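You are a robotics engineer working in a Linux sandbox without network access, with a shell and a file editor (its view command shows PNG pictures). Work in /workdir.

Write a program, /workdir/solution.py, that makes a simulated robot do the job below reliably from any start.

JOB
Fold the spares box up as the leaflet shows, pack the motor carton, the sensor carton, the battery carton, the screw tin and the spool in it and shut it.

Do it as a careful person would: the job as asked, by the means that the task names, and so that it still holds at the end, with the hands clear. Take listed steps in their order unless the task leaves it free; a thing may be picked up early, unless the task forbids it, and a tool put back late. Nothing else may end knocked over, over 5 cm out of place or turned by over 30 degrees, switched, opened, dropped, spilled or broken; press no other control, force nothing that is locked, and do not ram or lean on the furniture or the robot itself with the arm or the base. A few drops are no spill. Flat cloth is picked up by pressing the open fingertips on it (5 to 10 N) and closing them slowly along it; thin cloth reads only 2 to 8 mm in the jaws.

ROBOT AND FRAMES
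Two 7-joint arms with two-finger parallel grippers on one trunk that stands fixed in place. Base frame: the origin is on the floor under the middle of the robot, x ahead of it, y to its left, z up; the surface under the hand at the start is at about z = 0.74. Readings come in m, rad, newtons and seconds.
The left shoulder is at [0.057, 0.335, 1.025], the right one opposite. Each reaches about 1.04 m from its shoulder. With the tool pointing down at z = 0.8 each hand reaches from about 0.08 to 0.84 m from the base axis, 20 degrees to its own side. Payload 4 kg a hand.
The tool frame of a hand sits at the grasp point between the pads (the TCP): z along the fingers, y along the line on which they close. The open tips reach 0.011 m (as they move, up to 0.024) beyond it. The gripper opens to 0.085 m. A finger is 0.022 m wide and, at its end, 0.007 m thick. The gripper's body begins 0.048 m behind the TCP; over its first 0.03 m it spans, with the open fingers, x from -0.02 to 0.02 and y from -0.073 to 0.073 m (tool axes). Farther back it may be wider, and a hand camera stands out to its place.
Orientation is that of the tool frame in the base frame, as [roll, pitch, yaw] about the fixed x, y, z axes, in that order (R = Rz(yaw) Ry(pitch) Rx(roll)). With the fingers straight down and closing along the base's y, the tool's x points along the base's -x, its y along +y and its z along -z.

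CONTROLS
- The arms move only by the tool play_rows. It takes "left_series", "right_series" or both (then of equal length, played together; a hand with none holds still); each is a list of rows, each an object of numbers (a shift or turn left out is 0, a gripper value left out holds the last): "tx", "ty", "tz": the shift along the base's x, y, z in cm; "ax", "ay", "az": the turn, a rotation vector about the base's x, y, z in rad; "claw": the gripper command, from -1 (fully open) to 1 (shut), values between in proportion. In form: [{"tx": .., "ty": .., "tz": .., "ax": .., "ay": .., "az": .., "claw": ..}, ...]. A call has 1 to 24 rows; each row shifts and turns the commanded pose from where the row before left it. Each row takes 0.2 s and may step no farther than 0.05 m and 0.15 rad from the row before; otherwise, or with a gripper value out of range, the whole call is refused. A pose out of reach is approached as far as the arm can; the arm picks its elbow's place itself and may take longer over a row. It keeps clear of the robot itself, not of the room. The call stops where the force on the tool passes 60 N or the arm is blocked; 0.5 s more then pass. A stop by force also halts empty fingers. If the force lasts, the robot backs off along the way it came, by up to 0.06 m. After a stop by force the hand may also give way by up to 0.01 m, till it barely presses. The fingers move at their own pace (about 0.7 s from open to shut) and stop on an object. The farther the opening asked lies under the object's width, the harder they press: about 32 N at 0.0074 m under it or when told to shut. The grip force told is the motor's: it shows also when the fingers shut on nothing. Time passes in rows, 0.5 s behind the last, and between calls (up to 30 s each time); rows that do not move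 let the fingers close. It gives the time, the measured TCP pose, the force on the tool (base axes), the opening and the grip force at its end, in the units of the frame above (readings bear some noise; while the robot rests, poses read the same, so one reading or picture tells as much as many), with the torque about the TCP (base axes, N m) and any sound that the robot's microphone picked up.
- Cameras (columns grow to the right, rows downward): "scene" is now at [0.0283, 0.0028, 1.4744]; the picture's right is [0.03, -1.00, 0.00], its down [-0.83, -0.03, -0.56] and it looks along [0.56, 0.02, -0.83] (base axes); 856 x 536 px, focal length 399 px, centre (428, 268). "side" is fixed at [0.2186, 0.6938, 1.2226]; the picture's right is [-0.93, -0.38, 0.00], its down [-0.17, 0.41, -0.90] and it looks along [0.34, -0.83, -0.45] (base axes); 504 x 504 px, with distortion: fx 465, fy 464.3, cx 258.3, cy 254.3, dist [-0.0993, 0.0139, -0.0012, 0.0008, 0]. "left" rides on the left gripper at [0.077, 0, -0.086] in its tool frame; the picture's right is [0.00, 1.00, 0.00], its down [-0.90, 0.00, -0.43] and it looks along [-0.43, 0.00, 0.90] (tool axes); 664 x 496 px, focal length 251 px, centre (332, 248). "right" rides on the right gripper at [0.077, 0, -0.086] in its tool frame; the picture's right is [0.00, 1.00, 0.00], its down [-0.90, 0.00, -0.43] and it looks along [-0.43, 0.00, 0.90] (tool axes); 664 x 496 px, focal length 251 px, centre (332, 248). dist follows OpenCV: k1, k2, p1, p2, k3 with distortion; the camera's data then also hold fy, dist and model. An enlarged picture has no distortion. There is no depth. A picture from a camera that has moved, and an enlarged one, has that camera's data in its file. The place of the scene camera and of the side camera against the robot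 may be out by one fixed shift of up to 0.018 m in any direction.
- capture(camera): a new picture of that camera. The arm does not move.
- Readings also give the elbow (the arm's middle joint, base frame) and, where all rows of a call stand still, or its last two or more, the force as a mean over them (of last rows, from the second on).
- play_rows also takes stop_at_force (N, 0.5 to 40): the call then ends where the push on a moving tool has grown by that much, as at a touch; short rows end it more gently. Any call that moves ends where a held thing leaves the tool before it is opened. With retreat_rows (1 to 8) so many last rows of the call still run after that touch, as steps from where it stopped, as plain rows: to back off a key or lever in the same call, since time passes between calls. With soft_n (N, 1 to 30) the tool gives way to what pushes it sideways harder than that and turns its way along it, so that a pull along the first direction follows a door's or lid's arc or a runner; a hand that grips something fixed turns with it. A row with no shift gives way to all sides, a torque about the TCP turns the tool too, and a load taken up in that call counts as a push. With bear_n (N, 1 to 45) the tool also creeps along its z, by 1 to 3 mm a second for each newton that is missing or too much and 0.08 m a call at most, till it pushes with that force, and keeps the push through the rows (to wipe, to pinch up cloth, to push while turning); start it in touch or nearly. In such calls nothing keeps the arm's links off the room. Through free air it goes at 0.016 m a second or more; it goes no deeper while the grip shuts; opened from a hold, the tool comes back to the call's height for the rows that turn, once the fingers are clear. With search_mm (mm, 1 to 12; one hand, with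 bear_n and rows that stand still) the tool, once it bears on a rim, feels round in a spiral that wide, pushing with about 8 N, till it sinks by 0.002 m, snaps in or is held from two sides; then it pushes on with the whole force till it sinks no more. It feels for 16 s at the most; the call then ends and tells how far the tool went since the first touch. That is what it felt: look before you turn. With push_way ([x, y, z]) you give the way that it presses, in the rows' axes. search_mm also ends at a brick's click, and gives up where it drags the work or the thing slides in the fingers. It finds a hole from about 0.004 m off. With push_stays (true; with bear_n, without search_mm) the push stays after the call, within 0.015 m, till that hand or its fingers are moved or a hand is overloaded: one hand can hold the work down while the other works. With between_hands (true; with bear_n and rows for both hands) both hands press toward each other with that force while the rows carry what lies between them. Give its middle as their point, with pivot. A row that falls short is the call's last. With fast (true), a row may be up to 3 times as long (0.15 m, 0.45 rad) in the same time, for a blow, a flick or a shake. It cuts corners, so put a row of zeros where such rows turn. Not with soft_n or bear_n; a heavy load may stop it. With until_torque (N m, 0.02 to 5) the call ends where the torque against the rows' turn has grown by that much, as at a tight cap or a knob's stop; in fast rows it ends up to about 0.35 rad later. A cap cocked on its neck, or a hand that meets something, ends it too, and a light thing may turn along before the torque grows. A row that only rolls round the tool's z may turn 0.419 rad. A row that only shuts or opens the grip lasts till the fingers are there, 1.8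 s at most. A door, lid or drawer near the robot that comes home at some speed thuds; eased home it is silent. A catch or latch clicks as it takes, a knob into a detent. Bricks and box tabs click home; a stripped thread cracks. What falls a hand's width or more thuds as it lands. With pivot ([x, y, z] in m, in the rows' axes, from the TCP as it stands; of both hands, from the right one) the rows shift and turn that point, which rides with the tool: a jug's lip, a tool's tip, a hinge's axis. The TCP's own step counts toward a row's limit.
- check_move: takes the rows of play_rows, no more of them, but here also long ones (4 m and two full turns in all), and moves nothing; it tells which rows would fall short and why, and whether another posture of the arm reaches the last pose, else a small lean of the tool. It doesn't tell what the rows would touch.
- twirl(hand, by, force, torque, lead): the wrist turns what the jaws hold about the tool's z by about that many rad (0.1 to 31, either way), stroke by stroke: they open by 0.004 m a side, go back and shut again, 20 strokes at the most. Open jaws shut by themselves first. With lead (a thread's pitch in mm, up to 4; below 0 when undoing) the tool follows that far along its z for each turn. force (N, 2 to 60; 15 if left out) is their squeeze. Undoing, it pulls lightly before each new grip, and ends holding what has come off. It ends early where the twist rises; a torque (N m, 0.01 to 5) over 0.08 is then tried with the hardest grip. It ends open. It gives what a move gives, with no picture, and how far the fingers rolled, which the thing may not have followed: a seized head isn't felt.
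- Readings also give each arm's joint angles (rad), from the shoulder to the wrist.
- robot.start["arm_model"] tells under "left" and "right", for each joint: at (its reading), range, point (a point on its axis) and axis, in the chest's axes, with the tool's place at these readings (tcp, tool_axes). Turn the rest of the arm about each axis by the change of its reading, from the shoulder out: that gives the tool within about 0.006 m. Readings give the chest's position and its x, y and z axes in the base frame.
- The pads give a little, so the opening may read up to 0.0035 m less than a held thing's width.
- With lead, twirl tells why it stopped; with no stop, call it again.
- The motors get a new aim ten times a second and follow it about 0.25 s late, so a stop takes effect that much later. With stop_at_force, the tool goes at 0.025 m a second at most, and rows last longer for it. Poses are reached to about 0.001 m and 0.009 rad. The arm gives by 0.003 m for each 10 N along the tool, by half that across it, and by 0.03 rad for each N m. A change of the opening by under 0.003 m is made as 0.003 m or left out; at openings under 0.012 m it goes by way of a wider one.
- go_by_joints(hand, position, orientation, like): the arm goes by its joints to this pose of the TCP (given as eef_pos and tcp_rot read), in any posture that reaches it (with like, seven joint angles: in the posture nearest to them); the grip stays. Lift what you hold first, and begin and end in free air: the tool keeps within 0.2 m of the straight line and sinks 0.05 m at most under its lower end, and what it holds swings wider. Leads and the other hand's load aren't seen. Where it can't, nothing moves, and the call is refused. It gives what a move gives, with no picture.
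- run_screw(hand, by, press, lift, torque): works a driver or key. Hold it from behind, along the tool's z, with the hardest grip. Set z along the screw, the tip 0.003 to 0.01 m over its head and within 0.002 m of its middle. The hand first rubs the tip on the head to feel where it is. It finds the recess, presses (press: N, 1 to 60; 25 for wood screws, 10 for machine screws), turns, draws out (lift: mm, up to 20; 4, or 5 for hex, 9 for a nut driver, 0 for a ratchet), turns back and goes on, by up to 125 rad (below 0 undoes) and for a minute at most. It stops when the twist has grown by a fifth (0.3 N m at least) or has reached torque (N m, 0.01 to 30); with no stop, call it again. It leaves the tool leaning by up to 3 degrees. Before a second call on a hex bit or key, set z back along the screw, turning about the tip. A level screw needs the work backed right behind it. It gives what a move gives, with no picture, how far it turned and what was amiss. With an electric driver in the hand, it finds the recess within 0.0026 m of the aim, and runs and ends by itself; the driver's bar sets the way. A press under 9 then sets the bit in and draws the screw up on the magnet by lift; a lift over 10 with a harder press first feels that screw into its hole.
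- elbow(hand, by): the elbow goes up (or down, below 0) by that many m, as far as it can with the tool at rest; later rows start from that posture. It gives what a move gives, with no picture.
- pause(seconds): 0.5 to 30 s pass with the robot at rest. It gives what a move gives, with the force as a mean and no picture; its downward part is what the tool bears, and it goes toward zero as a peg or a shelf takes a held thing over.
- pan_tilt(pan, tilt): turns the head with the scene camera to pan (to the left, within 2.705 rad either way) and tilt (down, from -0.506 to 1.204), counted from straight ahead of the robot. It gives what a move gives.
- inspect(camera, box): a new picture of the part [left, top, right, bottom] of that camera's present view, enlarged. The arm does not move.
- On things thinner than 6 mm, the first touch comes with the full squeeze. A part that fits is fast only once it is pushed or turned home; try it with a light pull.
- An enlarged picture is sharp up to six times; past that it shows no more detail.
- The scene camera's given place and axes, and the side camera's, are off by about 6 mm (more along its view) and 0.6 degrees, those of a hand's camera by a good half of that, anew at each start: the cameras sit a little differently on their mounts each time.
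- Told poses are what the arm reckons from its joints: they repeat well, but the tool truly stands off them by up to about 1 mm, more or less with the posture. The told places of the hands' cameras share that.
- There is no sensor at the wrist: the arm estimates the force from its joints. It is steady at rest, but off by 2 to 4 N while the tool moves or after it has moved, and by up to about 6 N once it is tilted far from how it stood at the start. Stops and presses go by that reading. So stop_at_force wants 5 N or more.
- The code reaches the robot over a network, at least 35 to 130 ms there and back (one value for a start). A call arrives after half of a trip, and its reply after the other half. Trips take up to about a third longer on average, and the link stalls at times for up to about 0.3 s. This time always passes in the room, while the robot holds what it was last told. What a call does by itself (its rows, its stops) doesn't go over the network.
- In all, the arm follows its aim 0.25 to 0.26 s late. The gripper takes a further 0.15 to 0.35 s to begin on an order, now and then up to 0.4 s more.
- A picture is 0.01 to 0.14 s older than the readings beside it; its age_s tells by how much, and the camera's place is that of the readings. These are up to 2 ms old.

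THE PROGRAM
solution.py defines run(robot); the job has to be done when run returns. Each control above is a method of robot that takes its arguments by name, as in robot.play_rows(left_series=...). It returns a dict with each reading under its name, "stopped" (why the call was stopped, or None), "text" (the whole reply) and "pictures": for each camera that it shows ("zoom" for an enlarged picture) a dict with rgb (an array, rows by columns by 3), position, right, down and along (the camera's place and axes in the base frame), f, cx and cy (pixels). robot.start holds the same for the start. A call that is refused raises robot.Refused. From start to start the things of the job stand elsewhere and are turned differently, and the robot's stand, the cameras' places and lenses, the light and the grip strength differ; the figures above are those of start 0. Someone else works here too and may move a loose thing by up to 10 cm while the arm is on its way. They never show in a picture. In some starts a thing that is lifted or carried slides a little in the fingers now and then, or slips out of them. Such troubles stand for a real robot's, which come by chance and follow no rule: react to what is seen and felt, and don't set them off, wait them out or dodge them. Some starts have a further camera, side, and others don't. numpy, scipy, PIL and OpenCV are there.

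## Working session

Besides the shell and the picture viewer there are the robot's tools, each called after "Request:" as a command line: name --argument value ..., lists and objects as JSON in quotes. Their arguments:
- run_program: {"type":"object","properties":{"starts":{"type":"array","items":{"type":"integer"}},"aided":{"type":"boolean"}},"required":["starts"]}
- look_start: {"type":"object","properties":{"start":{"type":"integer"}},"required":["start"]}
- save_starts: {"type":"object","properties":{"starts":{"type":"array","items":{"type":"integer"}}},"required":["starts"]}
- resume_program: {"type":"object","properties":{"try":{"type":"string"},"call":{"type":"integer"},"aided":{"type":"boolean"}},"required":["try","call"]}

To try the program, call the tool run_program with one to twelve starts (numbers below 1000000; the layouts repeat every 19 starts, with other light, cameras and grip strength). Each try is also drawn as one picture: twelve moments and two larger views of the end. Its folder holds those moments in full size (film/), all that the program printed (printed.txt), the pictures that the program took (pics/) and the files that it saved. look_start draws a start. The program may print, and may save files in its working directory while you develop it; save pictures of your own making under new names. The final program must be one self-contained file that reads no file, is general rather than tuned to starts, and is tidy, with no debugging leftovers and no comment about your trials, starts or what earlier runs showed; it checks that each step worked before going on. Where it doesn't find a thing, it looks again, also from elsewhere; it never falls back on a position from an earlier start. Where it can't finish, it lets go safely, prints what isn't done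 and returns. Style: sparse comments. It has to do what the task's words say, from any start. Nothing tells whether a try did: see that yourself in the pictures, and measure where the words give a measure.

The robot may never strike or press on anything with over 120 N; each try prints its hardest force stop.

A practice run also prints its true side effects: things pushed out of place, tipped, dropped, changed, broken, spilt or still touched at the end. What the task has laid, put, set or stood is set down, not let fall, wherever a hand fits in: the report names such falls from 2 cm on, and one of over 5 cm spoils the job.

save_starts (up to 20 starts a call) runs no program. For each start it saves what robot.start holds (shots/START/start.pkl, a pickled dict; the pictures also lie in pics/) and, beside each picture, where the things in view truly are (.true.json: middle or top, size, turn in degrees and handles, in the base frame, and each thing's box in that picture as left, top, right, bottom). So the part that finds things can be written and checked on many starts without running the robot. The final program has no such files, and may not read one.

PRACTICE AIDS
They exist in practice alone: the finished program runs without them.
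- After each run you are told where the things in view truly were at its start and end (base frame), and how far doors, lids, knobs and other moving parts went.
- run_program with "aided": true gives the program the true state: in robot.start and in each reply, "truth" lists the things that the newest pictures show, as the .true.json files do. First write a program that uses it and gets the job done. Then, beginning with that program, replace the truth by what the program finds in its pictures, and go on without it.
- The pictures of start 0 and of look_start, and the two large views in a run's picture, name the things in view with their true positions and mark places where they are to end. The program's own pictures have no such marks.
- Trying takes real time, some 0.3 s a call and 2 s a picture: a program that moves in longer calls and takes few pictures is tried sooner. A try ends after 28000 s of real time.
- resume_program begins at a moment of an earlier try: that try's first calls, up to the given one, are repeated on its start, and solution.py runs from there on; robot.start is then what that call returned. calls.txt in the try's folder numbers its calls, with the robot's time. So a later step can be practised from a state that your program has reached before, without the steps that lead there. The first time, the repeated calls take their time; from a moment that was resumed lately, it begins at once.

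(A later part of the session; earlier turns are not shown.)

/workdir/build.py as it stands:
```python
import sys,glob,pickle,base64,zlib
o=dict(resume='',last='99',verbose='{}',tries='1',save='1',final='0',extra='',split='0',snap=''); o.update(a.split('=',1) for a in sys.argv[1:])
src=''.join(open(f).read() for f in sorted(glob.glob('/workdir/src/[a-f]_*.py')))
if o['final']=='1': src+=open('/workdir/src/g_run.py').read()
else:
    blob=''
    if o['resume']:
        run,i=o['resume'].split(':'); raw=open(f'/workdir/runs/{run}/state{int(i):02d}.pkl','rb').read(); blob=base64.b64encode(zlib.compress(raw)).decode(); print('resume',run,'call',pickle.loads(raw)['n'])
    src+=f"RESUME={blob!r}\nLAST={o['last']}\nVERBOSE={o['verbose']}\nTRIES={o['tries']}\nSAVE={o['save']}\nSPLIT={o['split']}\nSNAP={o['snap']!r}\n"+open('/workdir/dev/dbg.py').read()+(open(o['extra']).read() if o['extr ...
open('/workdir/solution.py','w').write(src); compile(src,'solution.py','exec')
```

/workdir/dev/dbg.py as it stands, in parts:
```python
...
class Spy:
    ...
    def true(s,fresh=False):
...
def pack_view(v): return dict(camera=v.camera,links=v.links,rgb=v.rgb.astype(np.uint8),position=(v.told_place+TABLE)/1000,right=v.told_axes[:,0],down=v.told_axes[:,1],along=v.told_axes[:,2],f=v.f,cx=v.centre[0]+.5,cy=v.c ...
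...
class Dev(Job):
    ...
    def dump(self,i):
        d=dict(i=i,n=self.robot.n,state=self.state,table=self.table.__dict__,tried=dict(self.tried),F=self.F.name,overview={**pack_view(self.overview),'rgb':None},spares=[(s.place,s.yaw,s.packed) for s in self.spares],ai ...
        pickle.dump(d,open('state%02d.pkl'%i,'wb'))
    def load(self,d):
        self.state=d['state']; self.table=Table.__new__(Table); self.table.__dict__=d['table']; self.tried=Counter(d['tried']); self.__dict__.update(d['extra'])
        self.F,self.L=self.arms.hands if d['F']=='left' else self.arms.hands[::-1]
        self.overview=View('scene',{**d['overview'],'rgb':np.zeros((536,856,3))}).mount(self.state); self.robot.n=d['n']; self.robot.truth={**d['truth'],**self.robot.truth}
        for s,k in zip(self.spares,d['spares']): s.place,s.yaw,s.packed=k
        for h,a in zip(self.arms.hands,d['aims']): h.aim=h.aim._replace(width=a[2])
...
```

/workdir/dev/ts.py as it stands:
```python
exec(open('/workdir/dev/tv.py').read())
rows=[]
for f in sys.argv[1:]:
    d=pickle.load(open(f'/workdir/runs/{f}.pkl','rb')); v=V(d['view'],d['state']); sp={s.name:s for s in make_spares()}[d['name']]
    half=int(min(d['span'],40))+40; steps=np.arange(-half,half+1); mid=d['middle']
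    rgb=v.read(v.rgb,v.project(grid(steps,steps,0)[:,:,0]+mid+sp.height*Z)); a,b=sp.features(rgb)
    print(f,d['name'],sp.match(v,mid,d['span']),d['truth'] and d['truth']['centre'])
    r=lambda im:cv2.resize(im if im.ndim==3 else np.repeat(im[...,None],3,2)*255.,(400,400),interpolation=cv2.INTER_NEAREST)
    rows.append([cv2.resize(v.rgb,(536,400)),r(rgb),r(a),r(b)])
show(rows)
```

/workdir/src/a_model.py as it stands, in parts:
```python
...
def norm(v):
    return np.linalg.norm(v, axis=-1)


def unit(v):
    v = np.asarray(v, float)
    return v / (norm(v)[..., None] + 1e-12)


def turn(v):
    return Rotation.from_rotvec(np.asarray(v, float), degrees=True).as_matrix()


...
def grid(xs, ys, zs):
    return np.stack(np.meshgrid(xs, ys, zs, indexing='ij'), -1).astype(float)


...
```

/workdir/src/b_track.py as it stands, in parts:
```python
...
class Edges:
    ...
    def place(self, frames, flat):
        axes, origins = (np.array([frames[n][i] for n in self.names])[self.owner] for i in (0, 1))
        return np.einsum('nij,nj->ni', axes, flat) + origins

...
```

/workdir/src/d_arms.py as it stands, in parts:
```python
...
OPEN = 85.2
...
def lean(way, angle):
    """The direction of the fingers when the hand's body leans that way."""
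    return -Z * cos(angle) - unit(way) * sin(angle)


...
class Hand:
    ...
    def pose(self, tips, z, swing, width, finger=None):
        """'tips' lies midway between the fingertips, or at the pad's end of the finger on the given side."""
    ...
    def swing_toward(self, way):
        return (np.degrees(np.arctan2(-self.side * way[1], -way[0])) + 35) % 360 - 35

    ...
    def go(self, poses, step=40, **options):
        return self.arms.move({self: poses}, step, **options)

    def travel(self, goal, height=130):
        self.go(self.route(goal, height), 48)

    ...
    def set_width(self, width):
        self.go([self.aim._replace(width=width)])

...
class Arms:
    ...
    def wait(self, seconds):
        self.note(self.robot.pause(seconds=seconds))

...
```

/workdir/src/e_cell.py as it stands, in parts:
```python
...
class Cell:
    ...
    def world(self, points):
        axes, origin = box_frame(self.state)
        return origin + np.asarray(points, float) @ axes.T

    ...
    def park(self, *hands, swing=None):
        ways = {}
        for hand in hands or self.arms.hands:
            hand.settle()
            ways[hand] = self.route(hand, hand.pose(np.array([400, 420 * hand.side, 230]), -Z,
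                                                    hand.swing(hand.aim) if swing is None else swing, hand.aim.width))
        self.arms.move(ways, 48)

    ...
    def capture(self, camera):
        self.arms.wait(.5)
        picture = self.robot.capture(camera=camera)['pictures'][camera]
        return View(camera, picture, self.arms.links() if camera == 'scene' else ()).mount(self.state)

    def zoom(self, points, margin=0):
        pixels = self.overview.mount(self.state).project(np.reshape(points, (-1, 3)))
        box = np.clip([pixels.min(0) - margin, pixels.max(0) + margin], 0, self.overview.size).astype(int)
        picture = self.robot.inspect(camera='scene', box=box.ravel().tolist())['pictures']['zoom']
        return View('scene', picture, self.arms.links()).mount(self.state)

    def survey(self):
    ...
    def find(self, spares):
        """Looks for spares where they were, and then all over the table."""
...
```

Request:
run_program --starts '[0,1,2,3]' --aided true

```text
start 0: the program ran to its end; ended at 912 s after 429 calls; force stops 0; side effects: none; picture: runs/053_start0/film.png
truly, at the start (base frame, m): spares box middle [0.458, 0.016, 0.741], turned 162.0 degrees; motor carton middle [0.679, 0.111, 0.75], turned -84.0 degrees; spares box inside top [0.457, 0.014, 0.743], turned 162.0 degrees; sensor carton middle [0.651, 0.209, 0.749], turned -56.0 degrees; battery carton middle [0.687, -0.002, 0.748], turned -51.0 degrees; screw tin middle [0.704, -0.091, 0.748], turned 114.0 degrees; spool middle [0.623, -0.149, 0.749], turned 150.0 degrees; spares box inner wall middle [0.506, 0.163, 0.741], turned to 0.0 degrees (shut 90.0, open 0.0); spares box wall top middle [0.498, 0.137, 0.741], turned to -0.0 degrees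 (shut 90.0, open 0.0); spares box front wall middle [0.489, 0.111, 0.741], turned to -0.0 degrees (shut 90.0, open 0.0); spares box right front ear middle [0.38, 0.149, 0.741], turned to -0.0 degrees (shut 90.0, open 0.0); spares box lid middle [0.396, -0.171, 0.741], turned to 0.0 degrees (shut 90.0, open 0.0); spares box left lid wing middle [0.496, -0.207, 0.741], turned to 0.0 degrees (shut 90.0, open 0.0); spares box back wall middle [0.426, -0.08, 0.741], turned to -0.0 degrees (shut 90.0, open 0.0); spares box lid flap middle [0.368, -0.257, 0.741], turned to 0.0 degrees (shut 90.0, open 0.0); spares box left back ear middle [0.536, -0.116, 0.741], turned to 0.0 degrees (shut 90.0, open 0.0)
truly, at the end (base frame, m): spares box middle [0.444, 0.05, 0.741], turned 179.0 degrees; motor carton middle [0.407, 0.078, 0.753], turned 179.0 degrees; spares box inside top [0.444, 0.048, 0.743], turned 179.0 degrees; sensor carton middle [0.494, 0.021, 0.752], turned 179.0 degrees; battery carton middle [0.487, 0.073, 0.751], turned 179.0 degrees; screw tin middle [0.386, 0.023, 0.751], turned 114.0 degrees; spool middle [0.435, 0.017, 0.752], turned 146.0 degrees; alcohol bottle middle [0.453, -0.358, 0.786], turned -90.0 degrees; flux bottle middle [0.392, -0.358, 0.772], turned -90.0 degrees; lens fluid bottle middle [0.335, -0.358, 0.781], turned -90.0 degrees; glue remover bottle middle [0.515, -0.358, 0.777], turned -90.0 degrees; cleaning caddy middle [0.42, -0.55, 0.754], turned -90.0 degrees; contact cleaner bottle middle [0.575, -0.358, 0.79], turned -90.0 degrees; main controller module middle [0.575, 0.547, 0.746], turned -90.0 degrees; blue cloth middle [0.609, -0.549, 0.75], its own corners [[0.547, -0.411, 0.741], [0.546, -0.697, 0.741], [0.689, -0.688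, 0.741], [0.66, -0.397, 0.743]], 45% lying open; spares box wall top middle [0.445, 0.123, 0.789], turned to 90.9 degrees (shut 90.0, open 0.0)
truly, parts that move: spares box inner wall turns from 90 (shut) to 0 (open) degrees: 0 at the start, 0 to 124.6 on the way, 88.3 at the end; spares box wall top turns from 90 (shut) to 0 (open) degrees: -0 at the start, -0 to 92.6 on the way, 90.9 at the end; spares box front wall turns from 90 (shut) to 0 (open) degrees: -0 at the start, -0.1 to 91.5 on the way, 89.4 at the end; spares box right front ear turns from 90 (shut) to 0 (open) degrees: -0 at the start, -19.2 to 149.9 on the way, 89.6 at the end; spares box lid turns from 90 (shut) to 0 (open) degrees: 0 at the start, -4.1 to 92.5 on the way, 92.5 at the end; spares box left lid wing turns from 90 (shut) to 0 (open) degrees: 0 at the start, 0 to 167.9 on the way, 98.9 at the end; spares box back wall turns from 90 (shut) to 0 (open) degrees: -0 at the start, -0.1 to 90.5 on the way, 87.4 at the end; spares box lid flap turns from 90 (shut) to 0 (open) degrees: 0 at the start, 0 to 105.5 on the way, 87 at the end
 0.1 agree 0.70 
 track 263 442 49 180.9 err -0.0 0.1 -0.1 agree 0.61 wi+=20(20)
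 track 269 436 51 180.6 err 0.7 0.1 0.6 agree 0.65 wi+=103(~101)
STEP 12 fold a wing call 269
 track 270 436 51 180.6 err 0.7 0.1 0.6 agree 0.65 
 spot 271 screw tin scene 0.77 [703.5 -90.3   0. ] 0 err [-0.5  0.7] 0
 spot 271 spool scene 0.76 [ 671.6 -162.9    0. ] 0 err [-0.4  1.1] 0
 track 275 439 48 180.4 err 0.2 0.3 0.4 agree 0.65 
 track 281 441 47 179.8 err 0.6 0.3 -0.2 agree 0.64 wi-=21(24)
 track 287 442 50 180.0 err -0.0 0.1 -0.0 agree 0.65 wi-=101(~100)
STEP 13 raise the back wall call 287
 track 288 442 50 180.0 err 0.0 0.1 -0.0 agree 0.66 
 spot 289 screw tin scene 0.71 [703.6 -90.3   0. ] 0 err [-0.4  0.7] 0
 spot 289 spool scene 0.75 [ 671.6 -162.9    0. ] 0 err [-0.4  1.1] 0
 track 293 442 50 180.0 err 0.1 -0.0 -0.0 agree 0.67 
 track 302 444 49 179.4 err -0.5 0.8 0.4 agree 0.66 ba=25(25)
 track 312 444 49 179.5 err 0.1 0.6 0.5 agree 0.55 ba=43(~43) wi-=99(~99)
STEP 14 pack the motor carton call 312
 track 313 444 49 179.5 err 0.1 0.7 0.5 agree 0.55 
 spot 317 motor carton left 1.00 [679.  112.1   0. ] 96 err [-0.   1.1] 0
 spot 330 motor carton left 1.00 [407.3  76.6   3. ] -1 err [0.3 0.6] 0
STEP 15 pack the sensor carton call 331
 track 332 444 49 179.5 err 0.2 0.7 0.5 agree 0.55 
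 spot 336 sensor carton left 0.99 [650.1 210.1   0. ] 124 err [-0.9  1.1] -0
 spot 349 sensor carton left 0.97 [493.8  20.1   3. ] -1 err [-0.2  0.1] 0
STEP 16 pack the battery carton call 350
 track 351 444 49 179.5 err 0.2 0.7 0.5 agree 0.55 
 spot 355 battery carton left 0.98 [686.3  -0.4   0. ] 129 err [-0.7  1.6] 0
 spot 368 battery carton left 0.99 [487.5  72.3   3. ] -1 err [0.5 0.3] 0
STEP 17 pack the screw tin call 369
 track 370 444 49 179.5 err 0.2 0.7 0.5 agree 0.55 
 spot 371 screw tin scene 0.69 [703.6 -90.7   0. ] 0 err [-0.4  0.3] 0
 spot 374 screw tin right 0.70 [705.9 -92.5   0. ] 0 err [ 1.9 -1.5] 0
 spot 387 screw tin right 0.84 [386.8  21.2   3. ] 0 err [ 0.8 -0.8] 0
STEP 18 pack the spool call 388
 track 389 444 49 179.5 err 0.2 0.7 0.5 agree 0.55 
 spot 393 spool right 0.78 [ 672.8 -165.5    0. ] 0 err [ 0.8 -1.5] 0
 spot 406 spool right 0.75 [436.9  15.5   3. ] 0 err [ 0.9 -0.5] 0
STEP 19 shut the lid call 407
 track 408 444 49 179.5 err 0.2 0.7 0.5 agree 0.55 
 track 429 444 50 179.5 err 0.2 0.1 0.5 agree 0.43 ba=86(~87) li=95(~92)
END 20 call 429 x=444 y=50 ya=179 in=88 to=91 fr=89 fe+=90 li=92 wi-=99 ba=87 fl=87 be-=89 si+=89 be+=89 wi+=101 si-=89 fe-=90

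start 1: the program ran to its end; ended at 114 s after 69 calls; force stops 0; side effects: none; picture: runs/053_start1/film.png
truly, at the start (base frame, m): spares box middle [0.382, -0.108, 0.741], turned -1.0 degrees; motor carton middle [0.587, 0.038, 0.75], turned 0.0 degrees; spares box inside top [0.382, -0.106, 0.743], turned -1.0 degrees; sensor carton middle [0.613, 0.122, 0.749], turned -84.0 degrees; battery carton middle [0.629, -0.086, 0.748], turned -96.0 degrees; screw tin middle [0.678, 0.04, 0.748], turned 67.0 degrees; spool middle [0.582, -0.202, 0.749], turned -131.0 degrees; spares box right front ear middle [0.496, -0.212, 0.741], turned to -0.0 degrees (shut 90.0, open 0.0); contact cleaner bottle middle [0.525, -0.408, 0.79], turned -90.0 degrees; spares box wall top middle [0.38, -0.236, 0.741], turned to -0.0 degrees (shut 90.0, open 0.0); spares box inner wall middle [0.38, -0.263, 0.741], turned to 0.0 degrees (shut 90.0, open 0.0); spares box front wall middle [0.381, -0.209, 0.741], turned to -0.0 degrees (shut 90.0, open 0.0); glue remover bottle middle [0.465, -0.408, 0.777], turned -90.0 degrees; alcohol bottle middle [0.403, -0.408, 0.786], turned -90.0 degrees; spares box right lid wing middle [0.489, 0.09, 0.741], turned to 0.0 degrees (shut 90.0, open 0.0); spares box right side middle [0.497, -0.109, 0.741], turned to 0.0 degrees (shut 90.0, open 0.0)
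truly, at the end (base frame, m): spares box middle [0.432, -0.022, 0.742], turned 0.0 degrees; motor carton middle [0.588, 0.278, 0.75], turned 0.0 degrees; spares box inside top [0.432, -0.021, 0.743], turned 0.0 degrees; sensor carton middle [0.613, 0.122, 0.749], turned -84.0 degrees; battery carton middle [0.629, -0.086, 0.748], turned -96.0 degrees; screw tin middle [0.678, 0.04, 0.748], turned 67.0 degrees; spool middle [0.582, -0.202, 0.749], turned -131.0 degrees; spares box lid middle [0.433, 0.174, 0.742], turned to 0.0 degrees (shut 90.0, open 0.0); spares box lid flap middle [0.434, 0.265, 0.742], turned to 0.0 degrees (shut 90.0, open 0.0); spares box front wall middle [0.431, -0.123, 0.742], turned to 0.0 degrees (shut 90.0, open 0.0); spares box right lid wing middle [0.538, 0.176, 0.742], turned to 0.1 degrees (shut 90.0, open 0.0); spares box back wall middle [0.432, 0.079, 0.742], turned to -0.0 degrees (shut 90.0, open 0.0); spares box left lid wing middle [0.328, 0.178, 0.742], turned to 0.1 degrees (shut 90.0, open 0.0); spares box right side middle [0.547, -0.023, 0.742], turned to 0.0 degrees (shut 90.0, open 0.0); spares box left side middle [0.316, -0.022, 0.742], turned to 0.0 degrees (shut 90.0, open 0.0); spares box wall top middle [0.431, -0.15, 0.742], turned to -0.0 degrees (shut 90.0, open 0.0)
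truly, parts that move: spares box right front ear turns from 90 (shut) to 0 (open) degrees: -0 at the start, -0 to -0 on the way, 0 at the end; spares box wall top turns from 90 (shut) to 0 (open) degrees: -0 at the start, -0 to -0 on the way, -0 at the end; spares box inner wall turns from 90 (shut) to 0 (open) degrees: 0 at the start, 0 to 0 on the way, -0 at the end; spares box front wall turns from 90 (shut) to 0 (open) degrees: -0 at the start, -0 to -0 on the way, 0 at the end; spares box right lid wing turns from 90 (shut) to 0 (open) degrees: 0 at the start, 0 to 0.1 on the way, 0.1 at the end; spares box right side turns from 90 (shut) to 0 (open) degrees: 0 at the start, 0 to 0 on the way, 0 at the end; spares box left lid wing turns from 90 (shut) to 0 (open) degrees: 0 at the start, 0 to 0.1 on the way, 0.1 at the end; spares box lid turns from 90 (shut) to 0 (open) degrees: 0 at the start, 0 to 0 on the way, 0 at the end
STEP 0 find the blank and the spares call 0
STEP 1 make room call 41
 track 42 382 -108 -0.5 err 0.1 -0.5 0.5 agree 0.94 
 spot 43 screw tin scene 0.71 [677.2  40.4   0. ] 0 err [-0.8  0.4] 0
 spot 47 motor carton left 1.00 [586.8  38.    0. ] -0 err [-0.2 -0. ] -0
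 spot 60 motor carton left 0.99 [588.2 277.2   0. ] 0 err [ 0.2 -0.8] 0
 track 69 413 -52 -0.1 err -19.0 -30.0 -0.1 agree 0.01 
FAILED 69 make room the box is not where it was
END 1 call 69 x=432 y=-22 ya=0 fe-=0 to=-0 in=-0 fr=0 wi-=0 si-=0 wi+=0 li=0 be+=0 ba=-0 fl=0 be-=0 si+=0 fe+=0

start 2: the program ran to its end; ended at 773 s after 361 calls; force stops 0; side effects: none; picture: runs/053_start2/film.png
truly, at the start (base frame, m): spares box middle [0.499, -0.05, 0.741], turned 156.0 degrees; motor carton middle [0.72, 0.259, 0.75], turned -94.0 degrees; spares box inside top [0.498, -0.052, 0.743], turned 156.0 degrees; sensor carton middle [0.73, 0.048, 0.749], turned -54.0 degrees; battery carton middle [0.678, -0.126, 0.748], turned 63.0 degrees; screw tin middle [0.734, -0.035, 0.748], turned 5.0 degrees; spool middle [0.775, -0.115, 0.749], turned 84.0 degrees; spares box left lid wing middle [0.515, -0.275, 0.741], turned to 0.0 degrees (shut 90.0, open 0.0); spares box lid middle [0.419, -0.23, 0.741], turned to -0.0 degrees (shut 90.0, open 0.0); spares box right front ear middle [0.434, 0.09, 0.741], turned to -0.0 degrees (shut 90.0, open 0.0); spares box inner wall middle [0.561, 0.091, 0.741], turned to -0.0 degrees (shut 90.0, open 0.0); alcohol bottle middle [0.503, -0.408, 0.786], turned -90.0 degrees; spares box left back ear middle [0.564, -0.189, 0.741], turned to 0.0 degrees (shut 90.0, open 0.0); spares box back wall middle [0.458, -0.143, 0.741], turned to -0.0 degrees (shut 90.0, open 0.0); spares box wall top middle [0.55, 0.067, 0.741], turned to -0.0 degrees (shut 90.0, open 0.0); flux bottle middle [0.442, -0.408, 0.772], turned -90.0 degrees
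truly, at the end (base frame, m): spares box middle [0.495, 0.005, 0.741], turned 179.0 degrees; motor carton middle [0.457, 0.033, 0.753], turned 178.0 degrees; spares box inside top [0.495, 0.003, 0.743], turned 179.0 degrees; sensor carton middle [0.544, -0.025, 0.752], turned 178.0 degrees; battery carton middle [0.536, 0.03, 0.751], turned 179.0 degrees; screw tin middle [0.651, -0.038, 0.748], turned 42.0 degrees; spool middle [0.775, -0.115, 0.749], turned 84.0 degrees; spares box left side middle [0.587, 0.003, 0.766], turned to 89.4 degrees (shut 90.0, open 0.0); spares box left back ear middle [0.558, -0.071, 0.766], turned to 86.2 degrees (shut 90.0, open 0.0); spares box left lid wing middle [0.576, -0.15, 0.839], turned to 98.1 degrees (shut 90.0, open 0.0); spares box left front ear middle [0.559, 0.077, 0.766], turned to 89.6 degrees (shut 90.0, open 0.0); spares box back wall middle [0.493, -0.089, 0.758], turned to 43.1 degrees (shut 90.0, open 0.0); spares box wall top middle [0.497, 0.079, 0.79], turned to 90.4 degrees (shut 90.0, open 0.0); spares box lid middle [0.492, -0.159, 0.824], turned to 0.3 degrees (shut 90.0, open 0.0); spares box inner wall middle [0.497, 0.075, 0.766], turned to 88.7 degrees (shut 90.0, open 0.0); spares box front wall middle [0.497, 0.082, 0.766], turned to 89.4 degrees (shut 90.0, open 0.0)
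truly, parts that move: spares box left lid wing turns from 90 (shut) to 0 (open) degrees: 0 at the start, 0 to 166.6 on the way, 98.1 at the end; spares box lid turns from 90 (shut) to 0 (open) degrees: -0 at the start, -4.4 to 8.6 on the way, 0.3 at the end; spares box right front ear turns from 90 (shut) to 0 (open) degrees: -0 at the start, -20.7 to 148.4 on the way, 89.6 at the end; spares box inner wall turns from 90 (shut) to 0 (open) degrees: -0 at the start, -0 to 126.9 on the way, 88.7 at the end; spares box left back ear turns from 90 (shut) to 0 (open) degrees: 0 at the start, -9.2 to 145.5 on the way, 86.2 at the end; spares box back wall turns from 90 (shut) to 0 (open) degrees: -0 at the start, -0.1 to 89.4 on the way, 43.1 at the end; spares box wall top turns from 90 (shut) to 0 (open) degrees: -0 at the start, -0 to 92.1 on the way, 90.4 at the end; spares box lid flap turns from 90 (shut) to 0 (open) degrees: 0 at the start, 0 to 98.9 on the way, 57.8 at the end
fl=24(26)
 track 233 491 11 180.1 err -0.2 0.5 0.1 agree 0.71 fl=58(58)
STEP 11 fold a wing call 233
 track 234 491 11 180.2 err -0.3 0.5 0.2 agree 0.72 
 spot 235 screw tin scene 0.74 [732.9 -35.3   0. ] 0 err [-1.1 -0.3] 0
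 spot 235 spool scene 0.74 [ 773.7 -114.2    0. ] 0 err [-1.3  0.8] 0
 track 239 492 10 180.1 err 0.0 -0.2 0.1 agree 0.68 
 track 246 492 9 180.6 err 0.2 -0.3 -0.4 agree 0.60 wi+=21(20)
 track 252 486 10 180.5 err -0.1 0.4 0.5 agree 0.69 wi+=101(100)
STEP 12 fold a wing call 252
 track 253 486 10 180.4 err -0.1 0.4 0.4 agree 0.68 
 spot 254 spool scene 0.75 [ 773.7 -114.2    0. ] 0 err [-1.3  0.8] 0
 track 258 491 6 180.2 err 0.7 -0.0 0.2 agree 0.64 
 track 264 492 5 179.7 err 0.0 0.1 -0.3 agree 0.64 wi-=21(24)
 track 270 493 8 179.7 err 0.7 -0.2 -0.3 agree 0.69 wi-=100(~100)
STEP 13 raise the back wall call 270
 track 271 493 8 179.7 err 0.7 -0.2 -0.3 agree 0.69 
 spot 272 spool scene 0.75 [ 773.7 -114.2    0. ] 0 err [-1.3  0.8] 0
 track 276 493 7 179.7 err 0.1 0.5 -0.3 agree 0.71 
 track 285 495 5 178.7 err -0.1 0.4 -0.3 agree 0.68 ba=25(25)
 track 295 494 6 178.8 err -0.7 0.6 -0.2 agree 0.65 ba=44(~43) wi-=99(~98)
STEP 14 pack the motor carton call 295
 track 296 494 6 178.8 err -0.8 0.6 -0.2 agree 0.64 
 spot 300 motor carton left 1.00 [719.9 260.2   0. ] 86 err [-0.1  1.2] 0
 spot 313 motor carton left 1.00 [457.   33.3   3. ] -1 err [0.  0.3] 1
STEP 15 pack the sensor carton call 314
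 track 315 494 6 178.8 err -0.8 0.6 -0.2 agree 0.64 
 spot 319 sensor carton left 0.90 [729.2  49.    0. ] 127 err [-0.8  1. ] 1
 spot 332 sensor carton left 0.90 [543.9 -24.8   3. ] -1 err [-0.1  0.2] 1
STEP 16 pack the battery carton call 333
 track 334 494 5 178.8 err -0.6 0.0 -0.2 agree 0.63 
 spot 338 battery carton right 0.98 [ 679.1 -126.6    0. ] 63 err [ 1.1 -0.6] -0
 spot 351 battery carton right 1.00 [537.5  28.6   3. ] -1 err [ 1.5 -1.4] 0
STEP 17 pack the screw tin call 352
 track 353 494 5 178.8 err -0.6 0.1 -0.2 agree 0.64 
 spot 354 screw tin scene 0.65 [733.  -35.1   0. ] 0 err [-1.  -0.1] 0
 spot 357 screw tin right 0.30 [737.1 -36.9   0. ] 0 err [ 3.1 -1.9] 0
  !! 361 ['stopped in row 11 (right hand): the held thing left the tool; the commanded pose is now the measured one']
FAILED 361 pack the screw tin stopped in row 11 (right hand): the held thing left the tool; the commanded pose is now the measured one
END 17 call 361 x=495 y=5 ya=179 wi-=98 li=0 fe+=90 in=89 be-=86 ba=43 to=90 fl=58 si+=89 be+=88 fr=89 si-=89 fe-=90 wi+=100

start 3: the program ran to its end; ended at 776 s after 371 calls; force stops 0; side effects: none; picture: runs/053_start3/film.png
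truly, at the start (base frame, m): spares box middle [0.549, 0.092, 0.741], turned -168.0 degrees; motor carton middle [0.756, 0.037, 0.75], turned 105.0 degrees; spares box inside top [0.55, 0.091, 0.743], turned -168.0 degrees; sensor carton middle [0.778, 0.203, 0.749], turned 153.0 degrees; battery carton middle [0.803, 0.264, 0.748], turned -177.0 degrees; screw tin middle [0.769, -0.209, 0.748], turned 179.0 degrees; spool middle [0.803, -0.042, 0.749], turned 91.0 degrees; alcohol bottle middle [0.553, -0.308, 0.786], turned -90.0 degrees; spares box right lid wing middle [0.488, -0.125, 0.741], turned to 0.0 degrees (shut 90.0, open 0.0); flux bottle middle [0.492, -0.308, 0.772], turned -90.0 degrees; lens fluid bottle middle [0.435, -0.308, 0.781], turned -90.0 degrees; spares box lid flap middle [0.61, -0.189, 0.741], turned to 0.0 degrees (shut 90.0, open 0.0); glue remover bottle middle [0.615, -0.308, 0.777], turned -90.0 degrees; spares box lid middle [0.591, -0.1, 0.741], turned to 0.0 degrees (shut 90.0, open 0.0); contact cleaner bottle middle [0.675, -0.308, 0.79], turned -90.0 degrees; spares box right back ear middle [0.458, -0.03, 0.741], turned to 0.0 degrees (shut 90.0, open 0.0)
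truly, at the end (base frame, m): spares box middle [0.539, 0.108, 0.741], turned 179.0 degrees; motor carton middle [0.503, 0.136, 0.753], turned -1.0 degrees; spares box inside top [0.539, 0.106, 0.743], turned 179.0 degrees; sensor carton middle [0.589, 0.08, 0.752], turned -2.0 degrees; battery carton middle [0.581, 0.132, 0.751], turned 180.0 degrees; screw tin middle [0.483, 0.081, 0.751], turned 173.0 degrees; spool middle [0.803, -0.042, 0.749], turned 91.0 degrees; lens fluid bottle middle [0.435, -0.308, 0.781], turned -90.0 degrees; flux bottle middle [0.492, -0.308, 0.772], turned -90.0 degrees; cleaning caddy middle [0.52, -0.5, 0.754], turned -90.0 degrees; alcohol bottle middle [0.553, -0.308, 0.786], turned -90.0 degrees; glue remover bottle middle [0.615, -0.308, 0.777], turned -90.0 degrees; spares box right front ear middle [0.477, 0.182, 0.766], turned to 89.6 degrees (shut 90.0, open 0.0); spares box wall top middle [0.54, 0.181, 0.789], turned to 92.4 degrees (shut 90.0, open 0.0); spares box front wall middle [0.54, 0.184, 0.766], turned to 89.4 degrees (shut 90.0, open 0.0); spares box lid flap middle [0.537, -0.105, 0.891], turned to 57.3 degrees (shut 90.0, open 0.0)
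truly, parts that move: spares box right lid wing turns from 90 (shut) to 0 (open) degrees: 0 at the start, 0 to 166 on the way, 99.2 at the end; spares box lid flap turns from 90 (shut) to 0 (open) degrees: 0 at the start, 0 to 98.3 on the way, 57.3 at the end; spares box lid turns from 90 (shut) to 0 (open) degrees: 0 at the start, -0.5 to 8.6 on the way, 0.3 at the end; spares box right back ear turns from 90 (shut) to 0 (open) degrees: 0 at the start, -24.4 to 149 on the way, 87.9 at the end; spares box inner wall turns from 90 (shut) to 0 (open) degrees: 0 at the start, 0 to 122.3 on the way, 86.7 at the end; spares box wall top turns from 90 (shut) to 0 (open) degrees: -0 at the start, -0 to 93.9 on the way, 92.4 at the end; spares box right front ear turns from 90 (shut) to 0 (open) degrees: -0 at the start, -24.4 to 149.6 on the way, 89.6 at the end; spares box front wall turns from 90 (shut) to 0 (open) degrees: -0 at the start, -0 to 91.6 on the way, 89.4 at the end
1.8  0.4] 0
 track 214 532 117 180.4 err 0.6 0.8 -0.6 agree 0.66 
 track 219 535 112 180.6 err 0.8 0.4 -0.4 agree 0.68 
 track 225 535 112 180.5 err 1.0 0.3 -0.5 agree 0.63 fl=24(24)
 track 231 533 111 180.5 err 0.9 0.5 -0.5 agree 0.66 fl=58(~57)
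STEP 11 fold a wing call 231
 track 232 533 111 180.5 err 0.9 0.5 -0.5 agree 0.63 
 spot 233 spool scene 0.57 [801.2 -41.6   0. ] 0 err [-1.8  0.4] 0
 track 237 534 110 180.5 err 0.8 0.5 -0.5 agree 0.68 
 track 244 535 109 181.1 err 0.7 0.4 0.1 agree 0.57 wi+=21(21)
 track 250 529 111 180.8 err 1.4 0.7 -0.2 agree 0.61 wi+=101(~99)
STEP 12 fold a wing call 250
 track 251 529 111 180.8 err 1.3 0.8 -0.2 agree 0.62 
 spot 252 spool scene 0.58 [801.2 -41.6   0. ] 0 err [-1.8  0.4] 0
 track 256 534 108 180.6 err 0.7 0.2 -0.4 agree 0.63 
 track 262 536 107 179.8 err 0.8 0.8 -0.2 agree 0.62 wi-=21(24)
 track 268 537 110 180.0 err 0.8 1.0 -0.0 agree 0.61 wi-=99(~98)
STEP 13 raise the back wall call 268
 track 269 537 110 180.0 err 0.9 1.0 -0.0 agree 0.62 
 spot 270 spool scene 0.56 [801.3 -41.6   0. ] 0 err [-1.7  0.4] 0
 track 274 538 109 179.9 err 0.5 0.5 -0.1 agree 0.66 
 track 283 539 108 179.3 err -0.1 0.9 0.3 agree 0.67 ba=23(23)
 track 293 540 108 179.4 err 0.7 0.4 -0.6 agree 0.55 ba=43(~43) wi-=97(~97)
STEP 14 pack the motor carton call 293
 track 294 540 108 179.4 err 0.8 0.3 -0.6 agree 0.54 
 spot 298 motor carton left 1.00 [756.1  36.9   0. ] 104 err [ 0.1 -0.1] -1
 spot 311 motor carton left 1.00 [503.2 135.7   3. ] -1 err [ 1.2 -0.3] 0
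STEP 15 pack the sensor carton call 312
 track 313 540 108 179.4 err 0.9 0.2 -0.6 agree 0.53 
 spot 317 sensor carton left 0.78 [778.2 202.6   0. ] 153 err [ 0.2 -0.4] -0
 spot 330 sensor carton left 0.74 [589.8  79.5   3. ] -1 err [ 0.8 -0.5] 1
STEP 16 pack the battery carton call 331
 track 332 540 108 179.3 err 1.0 0.1 -0.7 agree 0.54 
 spot 336 battery carton left 0.79 [804.1 263.1   0. ] 3 err [ 1.1 -0.9] -0
 spot 349 battery carton left 0.98 [582.1 131.3   3. ] -0 err [ 1.1 -0.7] -0
STEP 17 pack the screw tin call 350
 track 351 540 108 179.2 err 0.9 -0.1 0.2 agree 0.54 
 spot 355 screw tin right 0.68 [ 768.9 -208.4    0. ] 0 err [-0.1  0.6] 0
 spot 368 screw tin right 0.98 [482.2  81.7   3. ] 0 err [-0.8  0.7] 0
STEP 18 pack the spool call 369
 track 370 540 108 179.2 err 0.9 -0.1 0.2 agree 0.53 
FAILED 371 pack the spool the spool is out of reach
END 18 call 371 x=539 y=108 ya=179 wi+=99 fl=57 li=0 be+=88 in=87 to=92 fe+=90 fr=89 si+=90 ba=43 be-=87 fe-=90 si-=90 wi-=97
```

View /workdir/runs/053_start0/film.png

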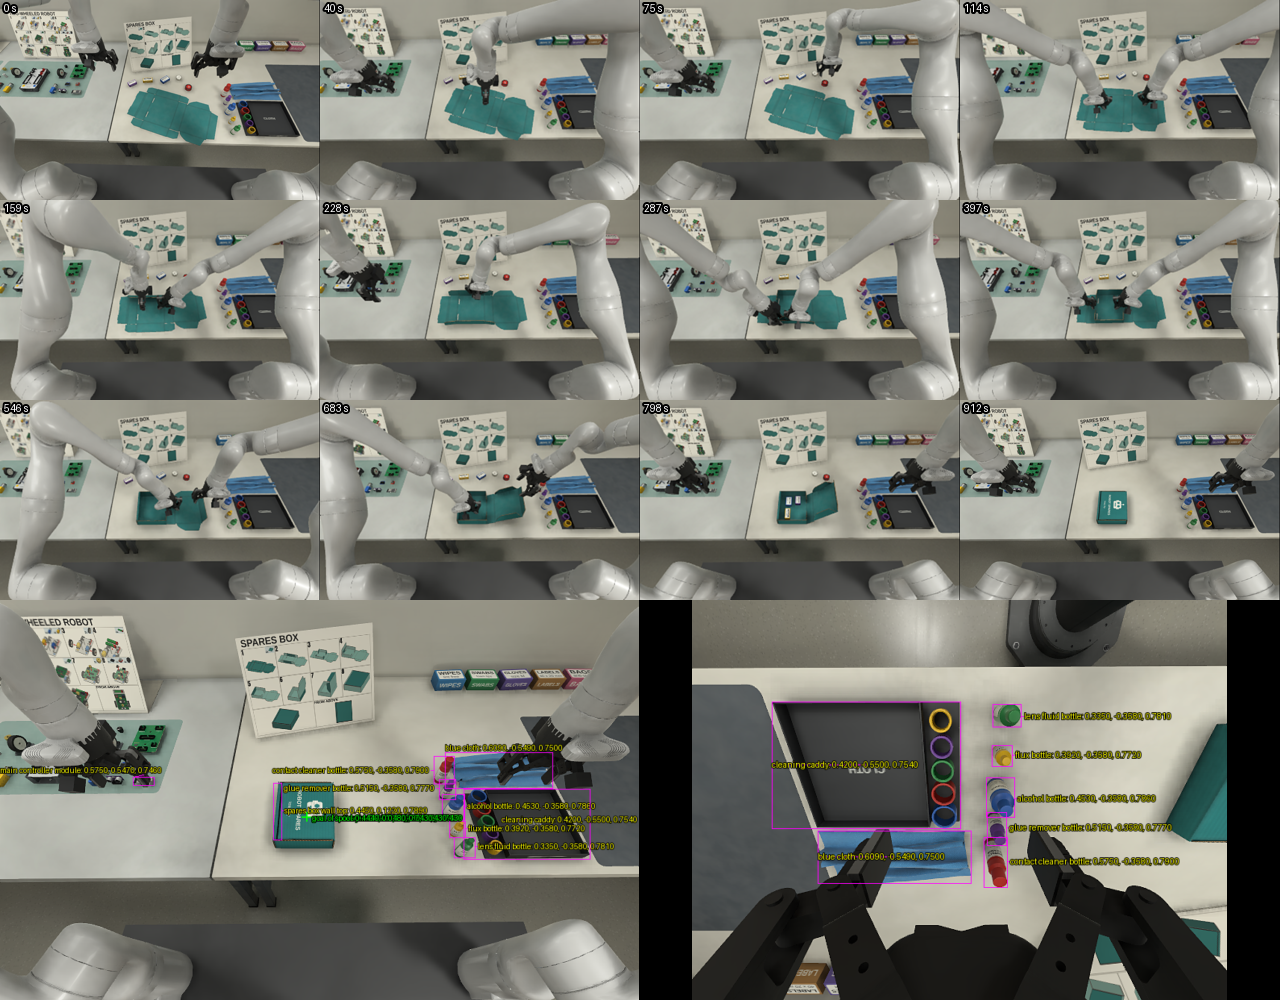

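```bash
cd /workdir && ls runs/053_start2 | head -50 | tr '\n' ' '; echo; tail -12 runs/053_start2/calls.txt | cut -c1-300; tail -12 runs/053_start1/calls.txt | cut -c1-260; cat dev/tv.py
```

```text
calls.txt film film.png pics printed.txt s0357.pkl solution.py state01.pkl state02.pkl state03.pkl state04.pkl state05.pkl state06.pkl state07.pkl state08.pkl state09.pkl state10.pkl state11.pkl state12.pkl state13.pkl state14.pkl state15.pkl state16.pkl state17.pkl t0039.pkl t0049.pkl t0057.pkl t0059.pkl t0064.pkl t0071.pkl t0077.pkl t0078.pkl t0083.pkl t0089.pkl t0095.pkl t0096.pkl t0102.pkl t0111.pkl t0112.pkl t0118.pkl t0127.pkl t0128.pkl t0135.pkl t0145.pkl t0146.pkl t0152.pkl t0161.pkl t0162.pkl t0168.pkl t0174.pkl 
350 754.9 s pause
351 754.9 s capture
352 759.3 s play_rows
353 759.4 s inspect
354 759.5 s inspect
355 765.0 s play_rows
356 766.0 s pause
357 766.0 s capture
358 767.2 s play_rows
359 768.9 s play_rows
360 770.3 s play_rows
361 772.8 s play_rows
58 92.9 s play_rows
59 94.0 s pause
60 94.1 s capture
61 96.6 s play_rows
62 99.2 s play_rows
63 101.2 s play_rows
64 104.8 s play_rows
65 106.8 s play_rows
66 108.4 s play_rows
67 113.0 s play_rows
68 113.8 s play_rows
69 113.9 s inspect
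import pickle,glob,sys,time,os
exec(''.join(open(f).read() for f in sorted(glob.glob('/workdir/src/[a-f]_*.py'))))
np.set_printoptions(suppress=True,precision=2,linewidth=200)
def draw(view,state,k=1):
    e=Edges(view,state); off,found=e.search(3); im=cv2.resize(view.rgb.astype(np.uint8),None,fx=k,fy=k,interpolation=cv2.INTER_CUBIC)
    for p,o,f in zip(e.pixels,off,found):
        q=((p+.5)*k-.5).round().astype(int); cv2.circle(im,tuple(map(int,q)),1,(255,255,0) if f and abs(o)<1 else (255,0,0),-1)
    return im
def V(P,st=None): return View(P['camera'],P,P['links']).mount(st or {})
def show(rows): 
    rows=[np.hstack(r) if isinstance(r,list) else r for r in rows]; w=max(r.shape[1] for r in rows)
    cv2.imwrite('/workdir/pics/m.png',np.vstack([np.pad(r,((0,0),(0,w-r.shape[1]),(0,0))) for r in rows]).astype(np.uint8)[...,::-1])
```

```bash
cd /workdir && python3 dev/ts.py 053_start2/s0357 && ls runs/053_start2/pics | tail -5; ls runs/053_start2/film; for s in 0 1 2 3 4 5 6 7 8 9 10 11 12 13 14 15 16 17 18; do python3 - <<E
import json,glob
T={}
for f in glob.glob('/workdir/shots/$s/pics/*.true.json'):
    d=json.load(open(f)); d=d if isinstance(d,list) else d.get('things',d)
    for t in d: T[t['name']]=t
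print($s,[(n[:3],[round(x*1000) for x in T[n]['centre'][:2]]) for n in('spares box','motor carton','sensor carton','battery carton','screw tin','spool') if n in T])
E
done
```

```text
053_start2/s0357 screw tin (np.float32(0.3033871), array([737.14, -36.86,   0.  ]), np.float64(0.0)) [0.734, -0.035, 0.748]
400_zoom.png
401_zoom.json
401_zoom.png
404_right.json
404_right.png
00_0s.png
01_28s.png
02_67s.png
03_86s.png
04_119s.png
05_174s.png
06_231s.png
07_328s.png
08_411s.png
09_511s.png
10_711s.png
11_773s.png
0 [('spa', [458, 16]), ('mot', [679, 111]), ('sen', [651, 209]), ('bat', [687, -2]), ('scr', [704, -91]), ('spo', [623, -149])]
1 [('spa', [382, -108]), ('mot', [587, 38]), ('sen', [613, 122]), ('bat', [629, -86]), ('scr', [678, 40]), ('spo', [582, -202])]
2 [('spa', [499, -50]), ('mot', [720, 259]), ('sen', [730, 48]), ('bat', [678, -126]), ('scr', [734, -35]), ('spo', [775, -115])]
3 [('spa', [549, 92]), ('mot', [756, 37]), ('sen', [778, 203]), ('bat', [803, 264]), ('scr', [769, -209]), ('spo', [803, -42])]
4 [('spa', [456, 58]), ('mot', [654, 188]), ('sen', [571, 232]), ('bat', [647, 64]), ('scr', [593, -129]), ('spo', [565, -299])]
5 [('spa', [385, 132]), ('mot', [580, 267]), ('sen', [632, 85]), ('bat', [603, -121]), ('scr', [608, -55]), ('spo', [622, 11])]
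6 [('spa', [462, 166]), ('mot', [696, 207]), ('sen', [651, 87]), ('bat', [651, 5]), ('scr', [709, 28]), ('spo', [639, -131])]
7 [('spa', [450, 58]), ('mot', [677, 179]), ('sen', [756, 62]), ('bat', [755, 192]), ('scr', [678, -95]), ('spo', [602, -220])]
8 [('spa', [449, -20]), ('mot', [630, 137]), ('sen', [701, 120]), ('bat', [721, 0]), ('scr', [724, -151]), ('spo', [650, -246])]
9 [('spa', [440, -64]), ('mot', [709, 141]), ('sen', [661, -13]), ('bat', [591, 90]), ('scr', [691, -127]), ('spo', [672, -346])]
10 [('spa', [506, 62]), ('mot', [758, 181]), ('sen', [671, 228]), ('bat', [744, 71]), ('scr', [664, -82]), ('spo', [738, -157])]
11 [('spa', [446, -9]), ('mot', [658, 243]), ('sen', [623, 163]), ('bat', [655, 59]), ('scr', [656, -207]), ('spo', [638, -111])]
12 [('spa', [431, -111]), ('mot', [636, 90]), ('sen', [502, 135]), ('bat', [673, -168]), ('scr', [626, -261]), ('spo', [636, -82])]
13 [('spa', [404, -73]), ('mot', [694, 18]), ('sen', [618, 74]), ('bat', [600, -4]), ('scr', [681, -63]), ('spo', [692, -207])]
14 [('spa', [399, 109]), ('mot', [583, 183]), ('sen', [559, 276]), ('bat', [599, 45]), ('scr', [666, 215]), ('spo', [619, -41])]
15 [('spa', [414, 97]), ('mot', [720, 207]), ('sen', [681, 91]), ('bat', [574, -29]), ('scr', [588, -141]), ('spo', [690, -157])]
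16 [('spa', [372, -38]), ('mot', [607, 109]), ('sen', [537, 199]), ('bat', [602, 15]), ('scr', [656, -287]), ('spo', [611, -130])]
17 [('spa', [434, 66]), ('mot', [732, 218]), ('sen', [721, 1]), ('bat', [612, -96]), ('scr', [645, 76]), ('spo', [622, -183])]
18 [('spa', [450, 47]), ('mot', [642, 218]), ('sen', [671, 130]), ('bat', [641, -77]), ('scr', [645, 26]), ('spo', [560, -218])]
```

View /workdir/pics/m.png

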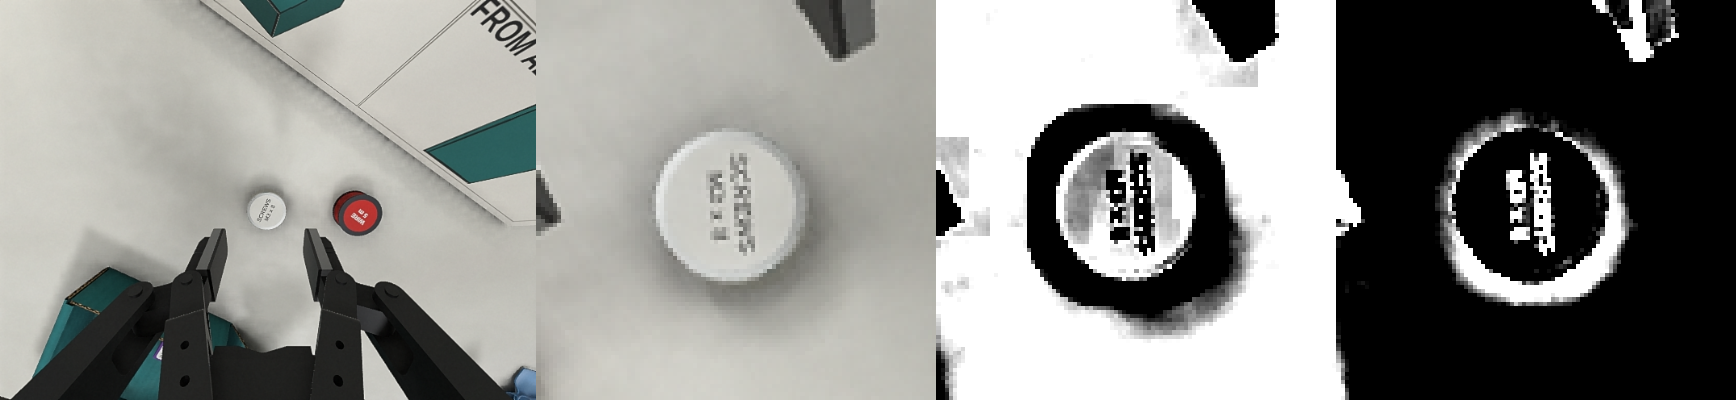

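```bash
cd /workdir
for s in 0 2 3; do grep -h "track" runs/053_start$s/printed.txt | sed -E 's/.*agree ([0-9.]+) ?([a-z+-]*).*/\1\2/' | tr '\n' ' '; echo; done; ls runs/037_start5 runs/036_start3 | head -30; cat runs/053_start2/pics/404_right.json | head -c 600; python3 - <<'E'
import json,glob
for f in glob.glob('/workdir/shots/3/pics/*scene.true.json'):
    d=json.load(open(f)); d=d if isinstance(d,list) else d.get('things',d)
    for t in d:
        if t['name'] in('motor carton','spool','screw tin'): print(t)
E
```

```text
0.95 0.92 0.93 0.95 0.94 0.94si- 0.94si- 0.94 0.93 0.92si+ 0.79si+ 0.78 0.76 0.78fe- 0.78 0.74 0.74fe+ 0.74 0.71 0.74be- 0.74 0.75 0.84be+ 0.84 0.83 0.80to 0.78fr 0.70fr 0.67 0.70 0.70 0.66fl 0.69fl 0.69 0.70 0.61wi+ 0.65wi+ 0.65 0.65 0.64wi- 0.65wi- 0.66 0.67 0.66ba 0.55ba 0.55 0.55 0.55 0.55 0.55 0.55 0.43ba 
0.94 0.94 0.94 0.94 0.94 0.94si- 0.94si- 0.94 0.94 0.90si+ 0.79si+ 0.78 0.77 0.78fe- 0.78 0.76 0.78fe+ 0.78 0.76 0.75be- 0.75 0.77 0.78be+ 0.78 0.75 0.70to 0.70fr 0.72fr 0.71 0.72 0.68 0.63fl 0.71fl 0.72 0.68 0.60wi+ 0.69wi+ 0.68 0.64 0.64wi- 0.69wi- 0.69 0.71 0.68ba 0.65ba 0.64 0.64 0.63 0.64 
0.94 0.90 0.91 0.94 0.94 0.94si- 0.93si- 0.93 0.93 0.88si+ 0.77si+ 0.77 0.75 0.76fe- 0.76 0.75 0.72fe+ 0.72 0.71 0.69be- 0.69 0.70 0.76be+ 0.75 0.77 0.72to 0.68fr 0.67fr 0.65 0.66 0.68 0.63fl 0.66fl 0.63 0.68 0.57wi+ 0.61wi+ 0.62 0.63 0.62wi- 0.61wi- 0.62 0.66 0.67ba 0.55ba 0.54 0.53 0.54 0.54 0.53 
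runs/036_start3:
calls.txt
data.pkl
film
film.png
pics
printed.txt
solution.py
st.pkl

runs/037_start5:
calls.txt
data.pkl
film
film.png
pics
printed.txt
solution.py
{"position": [0.7828, -0.0046, 0.9369], "right": [0.5009, -0.8654, 0.0156], "down": [-0.8372, -0.4799, 0.2625], "along": [-0.2197, -0.1446, -0.9648], "f": 251.1, "cx": 332.0, "cy": 248.0, "age_s": 0.032}{'name': 'motor carton', 'centre': [0.756, 0.037, 0.75], 'size': [0.062, 0.028, 0.02], 'yaw': 105.0, 'tilt': 0, 'foot_top_z': [0.74, 0.76], 'box': [395, 220, 422, 238]}
{'name': 'screw tin', 'centre': [0.769, -0.209, 0.748], 'size': [0.038, 0.038, 0.017], 'yaw': 179.0, 'tilt': 0, 'foot_top_z': [0.74, 0.757], 'box': [509, 223, 516, 232]}
{'name': 'spool', 'centre': [0.803, -0.042, 0.749], 'size': [0.042, 0.042, 0.018], 'yaw': 91.0, 'tilt': 0, 'foot_top_z': [0.74, 0.758], 'box': [432, 207, 449, 224]}
```

```bash
cd /workdir && cat > dev/x_drop.py <<'E'
def run(robot):
    robot=Spy(robot); J=robot.J=Dev(robot); J.survey(); D=[]; rng=np.random.default_rng(int(J.state['x']*100))
    def keep(v,kind): D.append(dict(view=pack_view(v),kind=kind,truth={s.name:robot.truth.get(s.name) for s in J.spares},fresh=set(robot.fresh)))
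    def near(p): return min(J.arms.hands,key=lambda h:norm(h.shoulder-p))
    def true(s): return np.array(robot.truth[s.name]['centre'])*[1000,1000,0]
    try:
        tin=J.spares[3]; h=near(tin.place)
        for sw in (0,70,140,210):
            J.travel(h,h.pose(tin.place+[*rng.uniform(-15,15,2),75],lean((h.shoulder-tin.place)*[1,1,0],12),sw,50)); keep(J.capture(h.name),'up')
        J.park(h); keep(J.zoom(tin.place+grid([-110,110],[-110,110],0)),'up')
        for k,s in enumerate(J.spares):
            J.find([s]); h=near(s.place)
            sw=min((h.swing_toward(turn(Z*(s.yaw+a))@X) for a in((90,270) if not s.round else range(0,360,30))),key=lambda a:abs(a-150))
            z=lean((h.shoulder-s.place)*[1,1,0],10 if s.place[0]>700 else 0)
            p=h.pose(s.place+6*Z,z,sw,s.length+14); J.travel(h,p._replace(place=p.place+60*Z)); h.go([p],stop_at_force=8); h.set_width(s.length-3.5)
            spot=J.world([0,(-30,180,0,0,0)[k],0]) if k<2 and rng.random()<.5 or k==3 and rng.random()<.3 else s.place*1
            a=rng.choice([65,80,95]); way=unit((h.shoulder-spot)*[1,1,0]); sw=h.swing_toward(-way)
            h.travel(h.pose(spot+130*Z,-Z if spot[0]<700 else lean(way,15),sw,s.length-3.5),130)
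            try: h.go([h.pose(spot+130*Z,lean(way,a/2),sw,s.length-3.5),h.pose(spot+rng.uniform(60,110)*Z,lean(way,a),sw,s.length-3.5)])
            except Failed as e: print(e)
            h.set_width(OPEN); J.arms.wait(2); h.go([h.pose(spot+170*Z,lean(way,45),sw,OPEN),h.pose(spot+170*Z,lean(way,10),sw,OPEN)]); J.park(h); J.capture('scene'); J.zoom(spot+grid([-150,150],[-150,150],0))
            t=robot.truth[s.name]; print(s.name,a,spot,t['centre'],t['size'],t['tilt'],s.name in robot.fresh)
            c=true(s); keep(J.zoom(c+grid([-110,110],[-110,110],0)),s.name); h=near(c)
            try:
                h.travel(h.pose(c+[*rng.uniform(-15,15,2),90],lean((h.shoulder-c)*[1,1,0],12),rng.uniform(0,200),60),130); keep(J.capture(h.name),s.name)
            except Failed as e: print(e)
            J.park(h)
    except Failed as e: print('FAILED',e)
    pickle.dump(dict(D=D,state=J.state),open('data.pkl','wb'))
E
python3 build.py extra=dev/x_drop.py save=0
```

```text
(no output)
```

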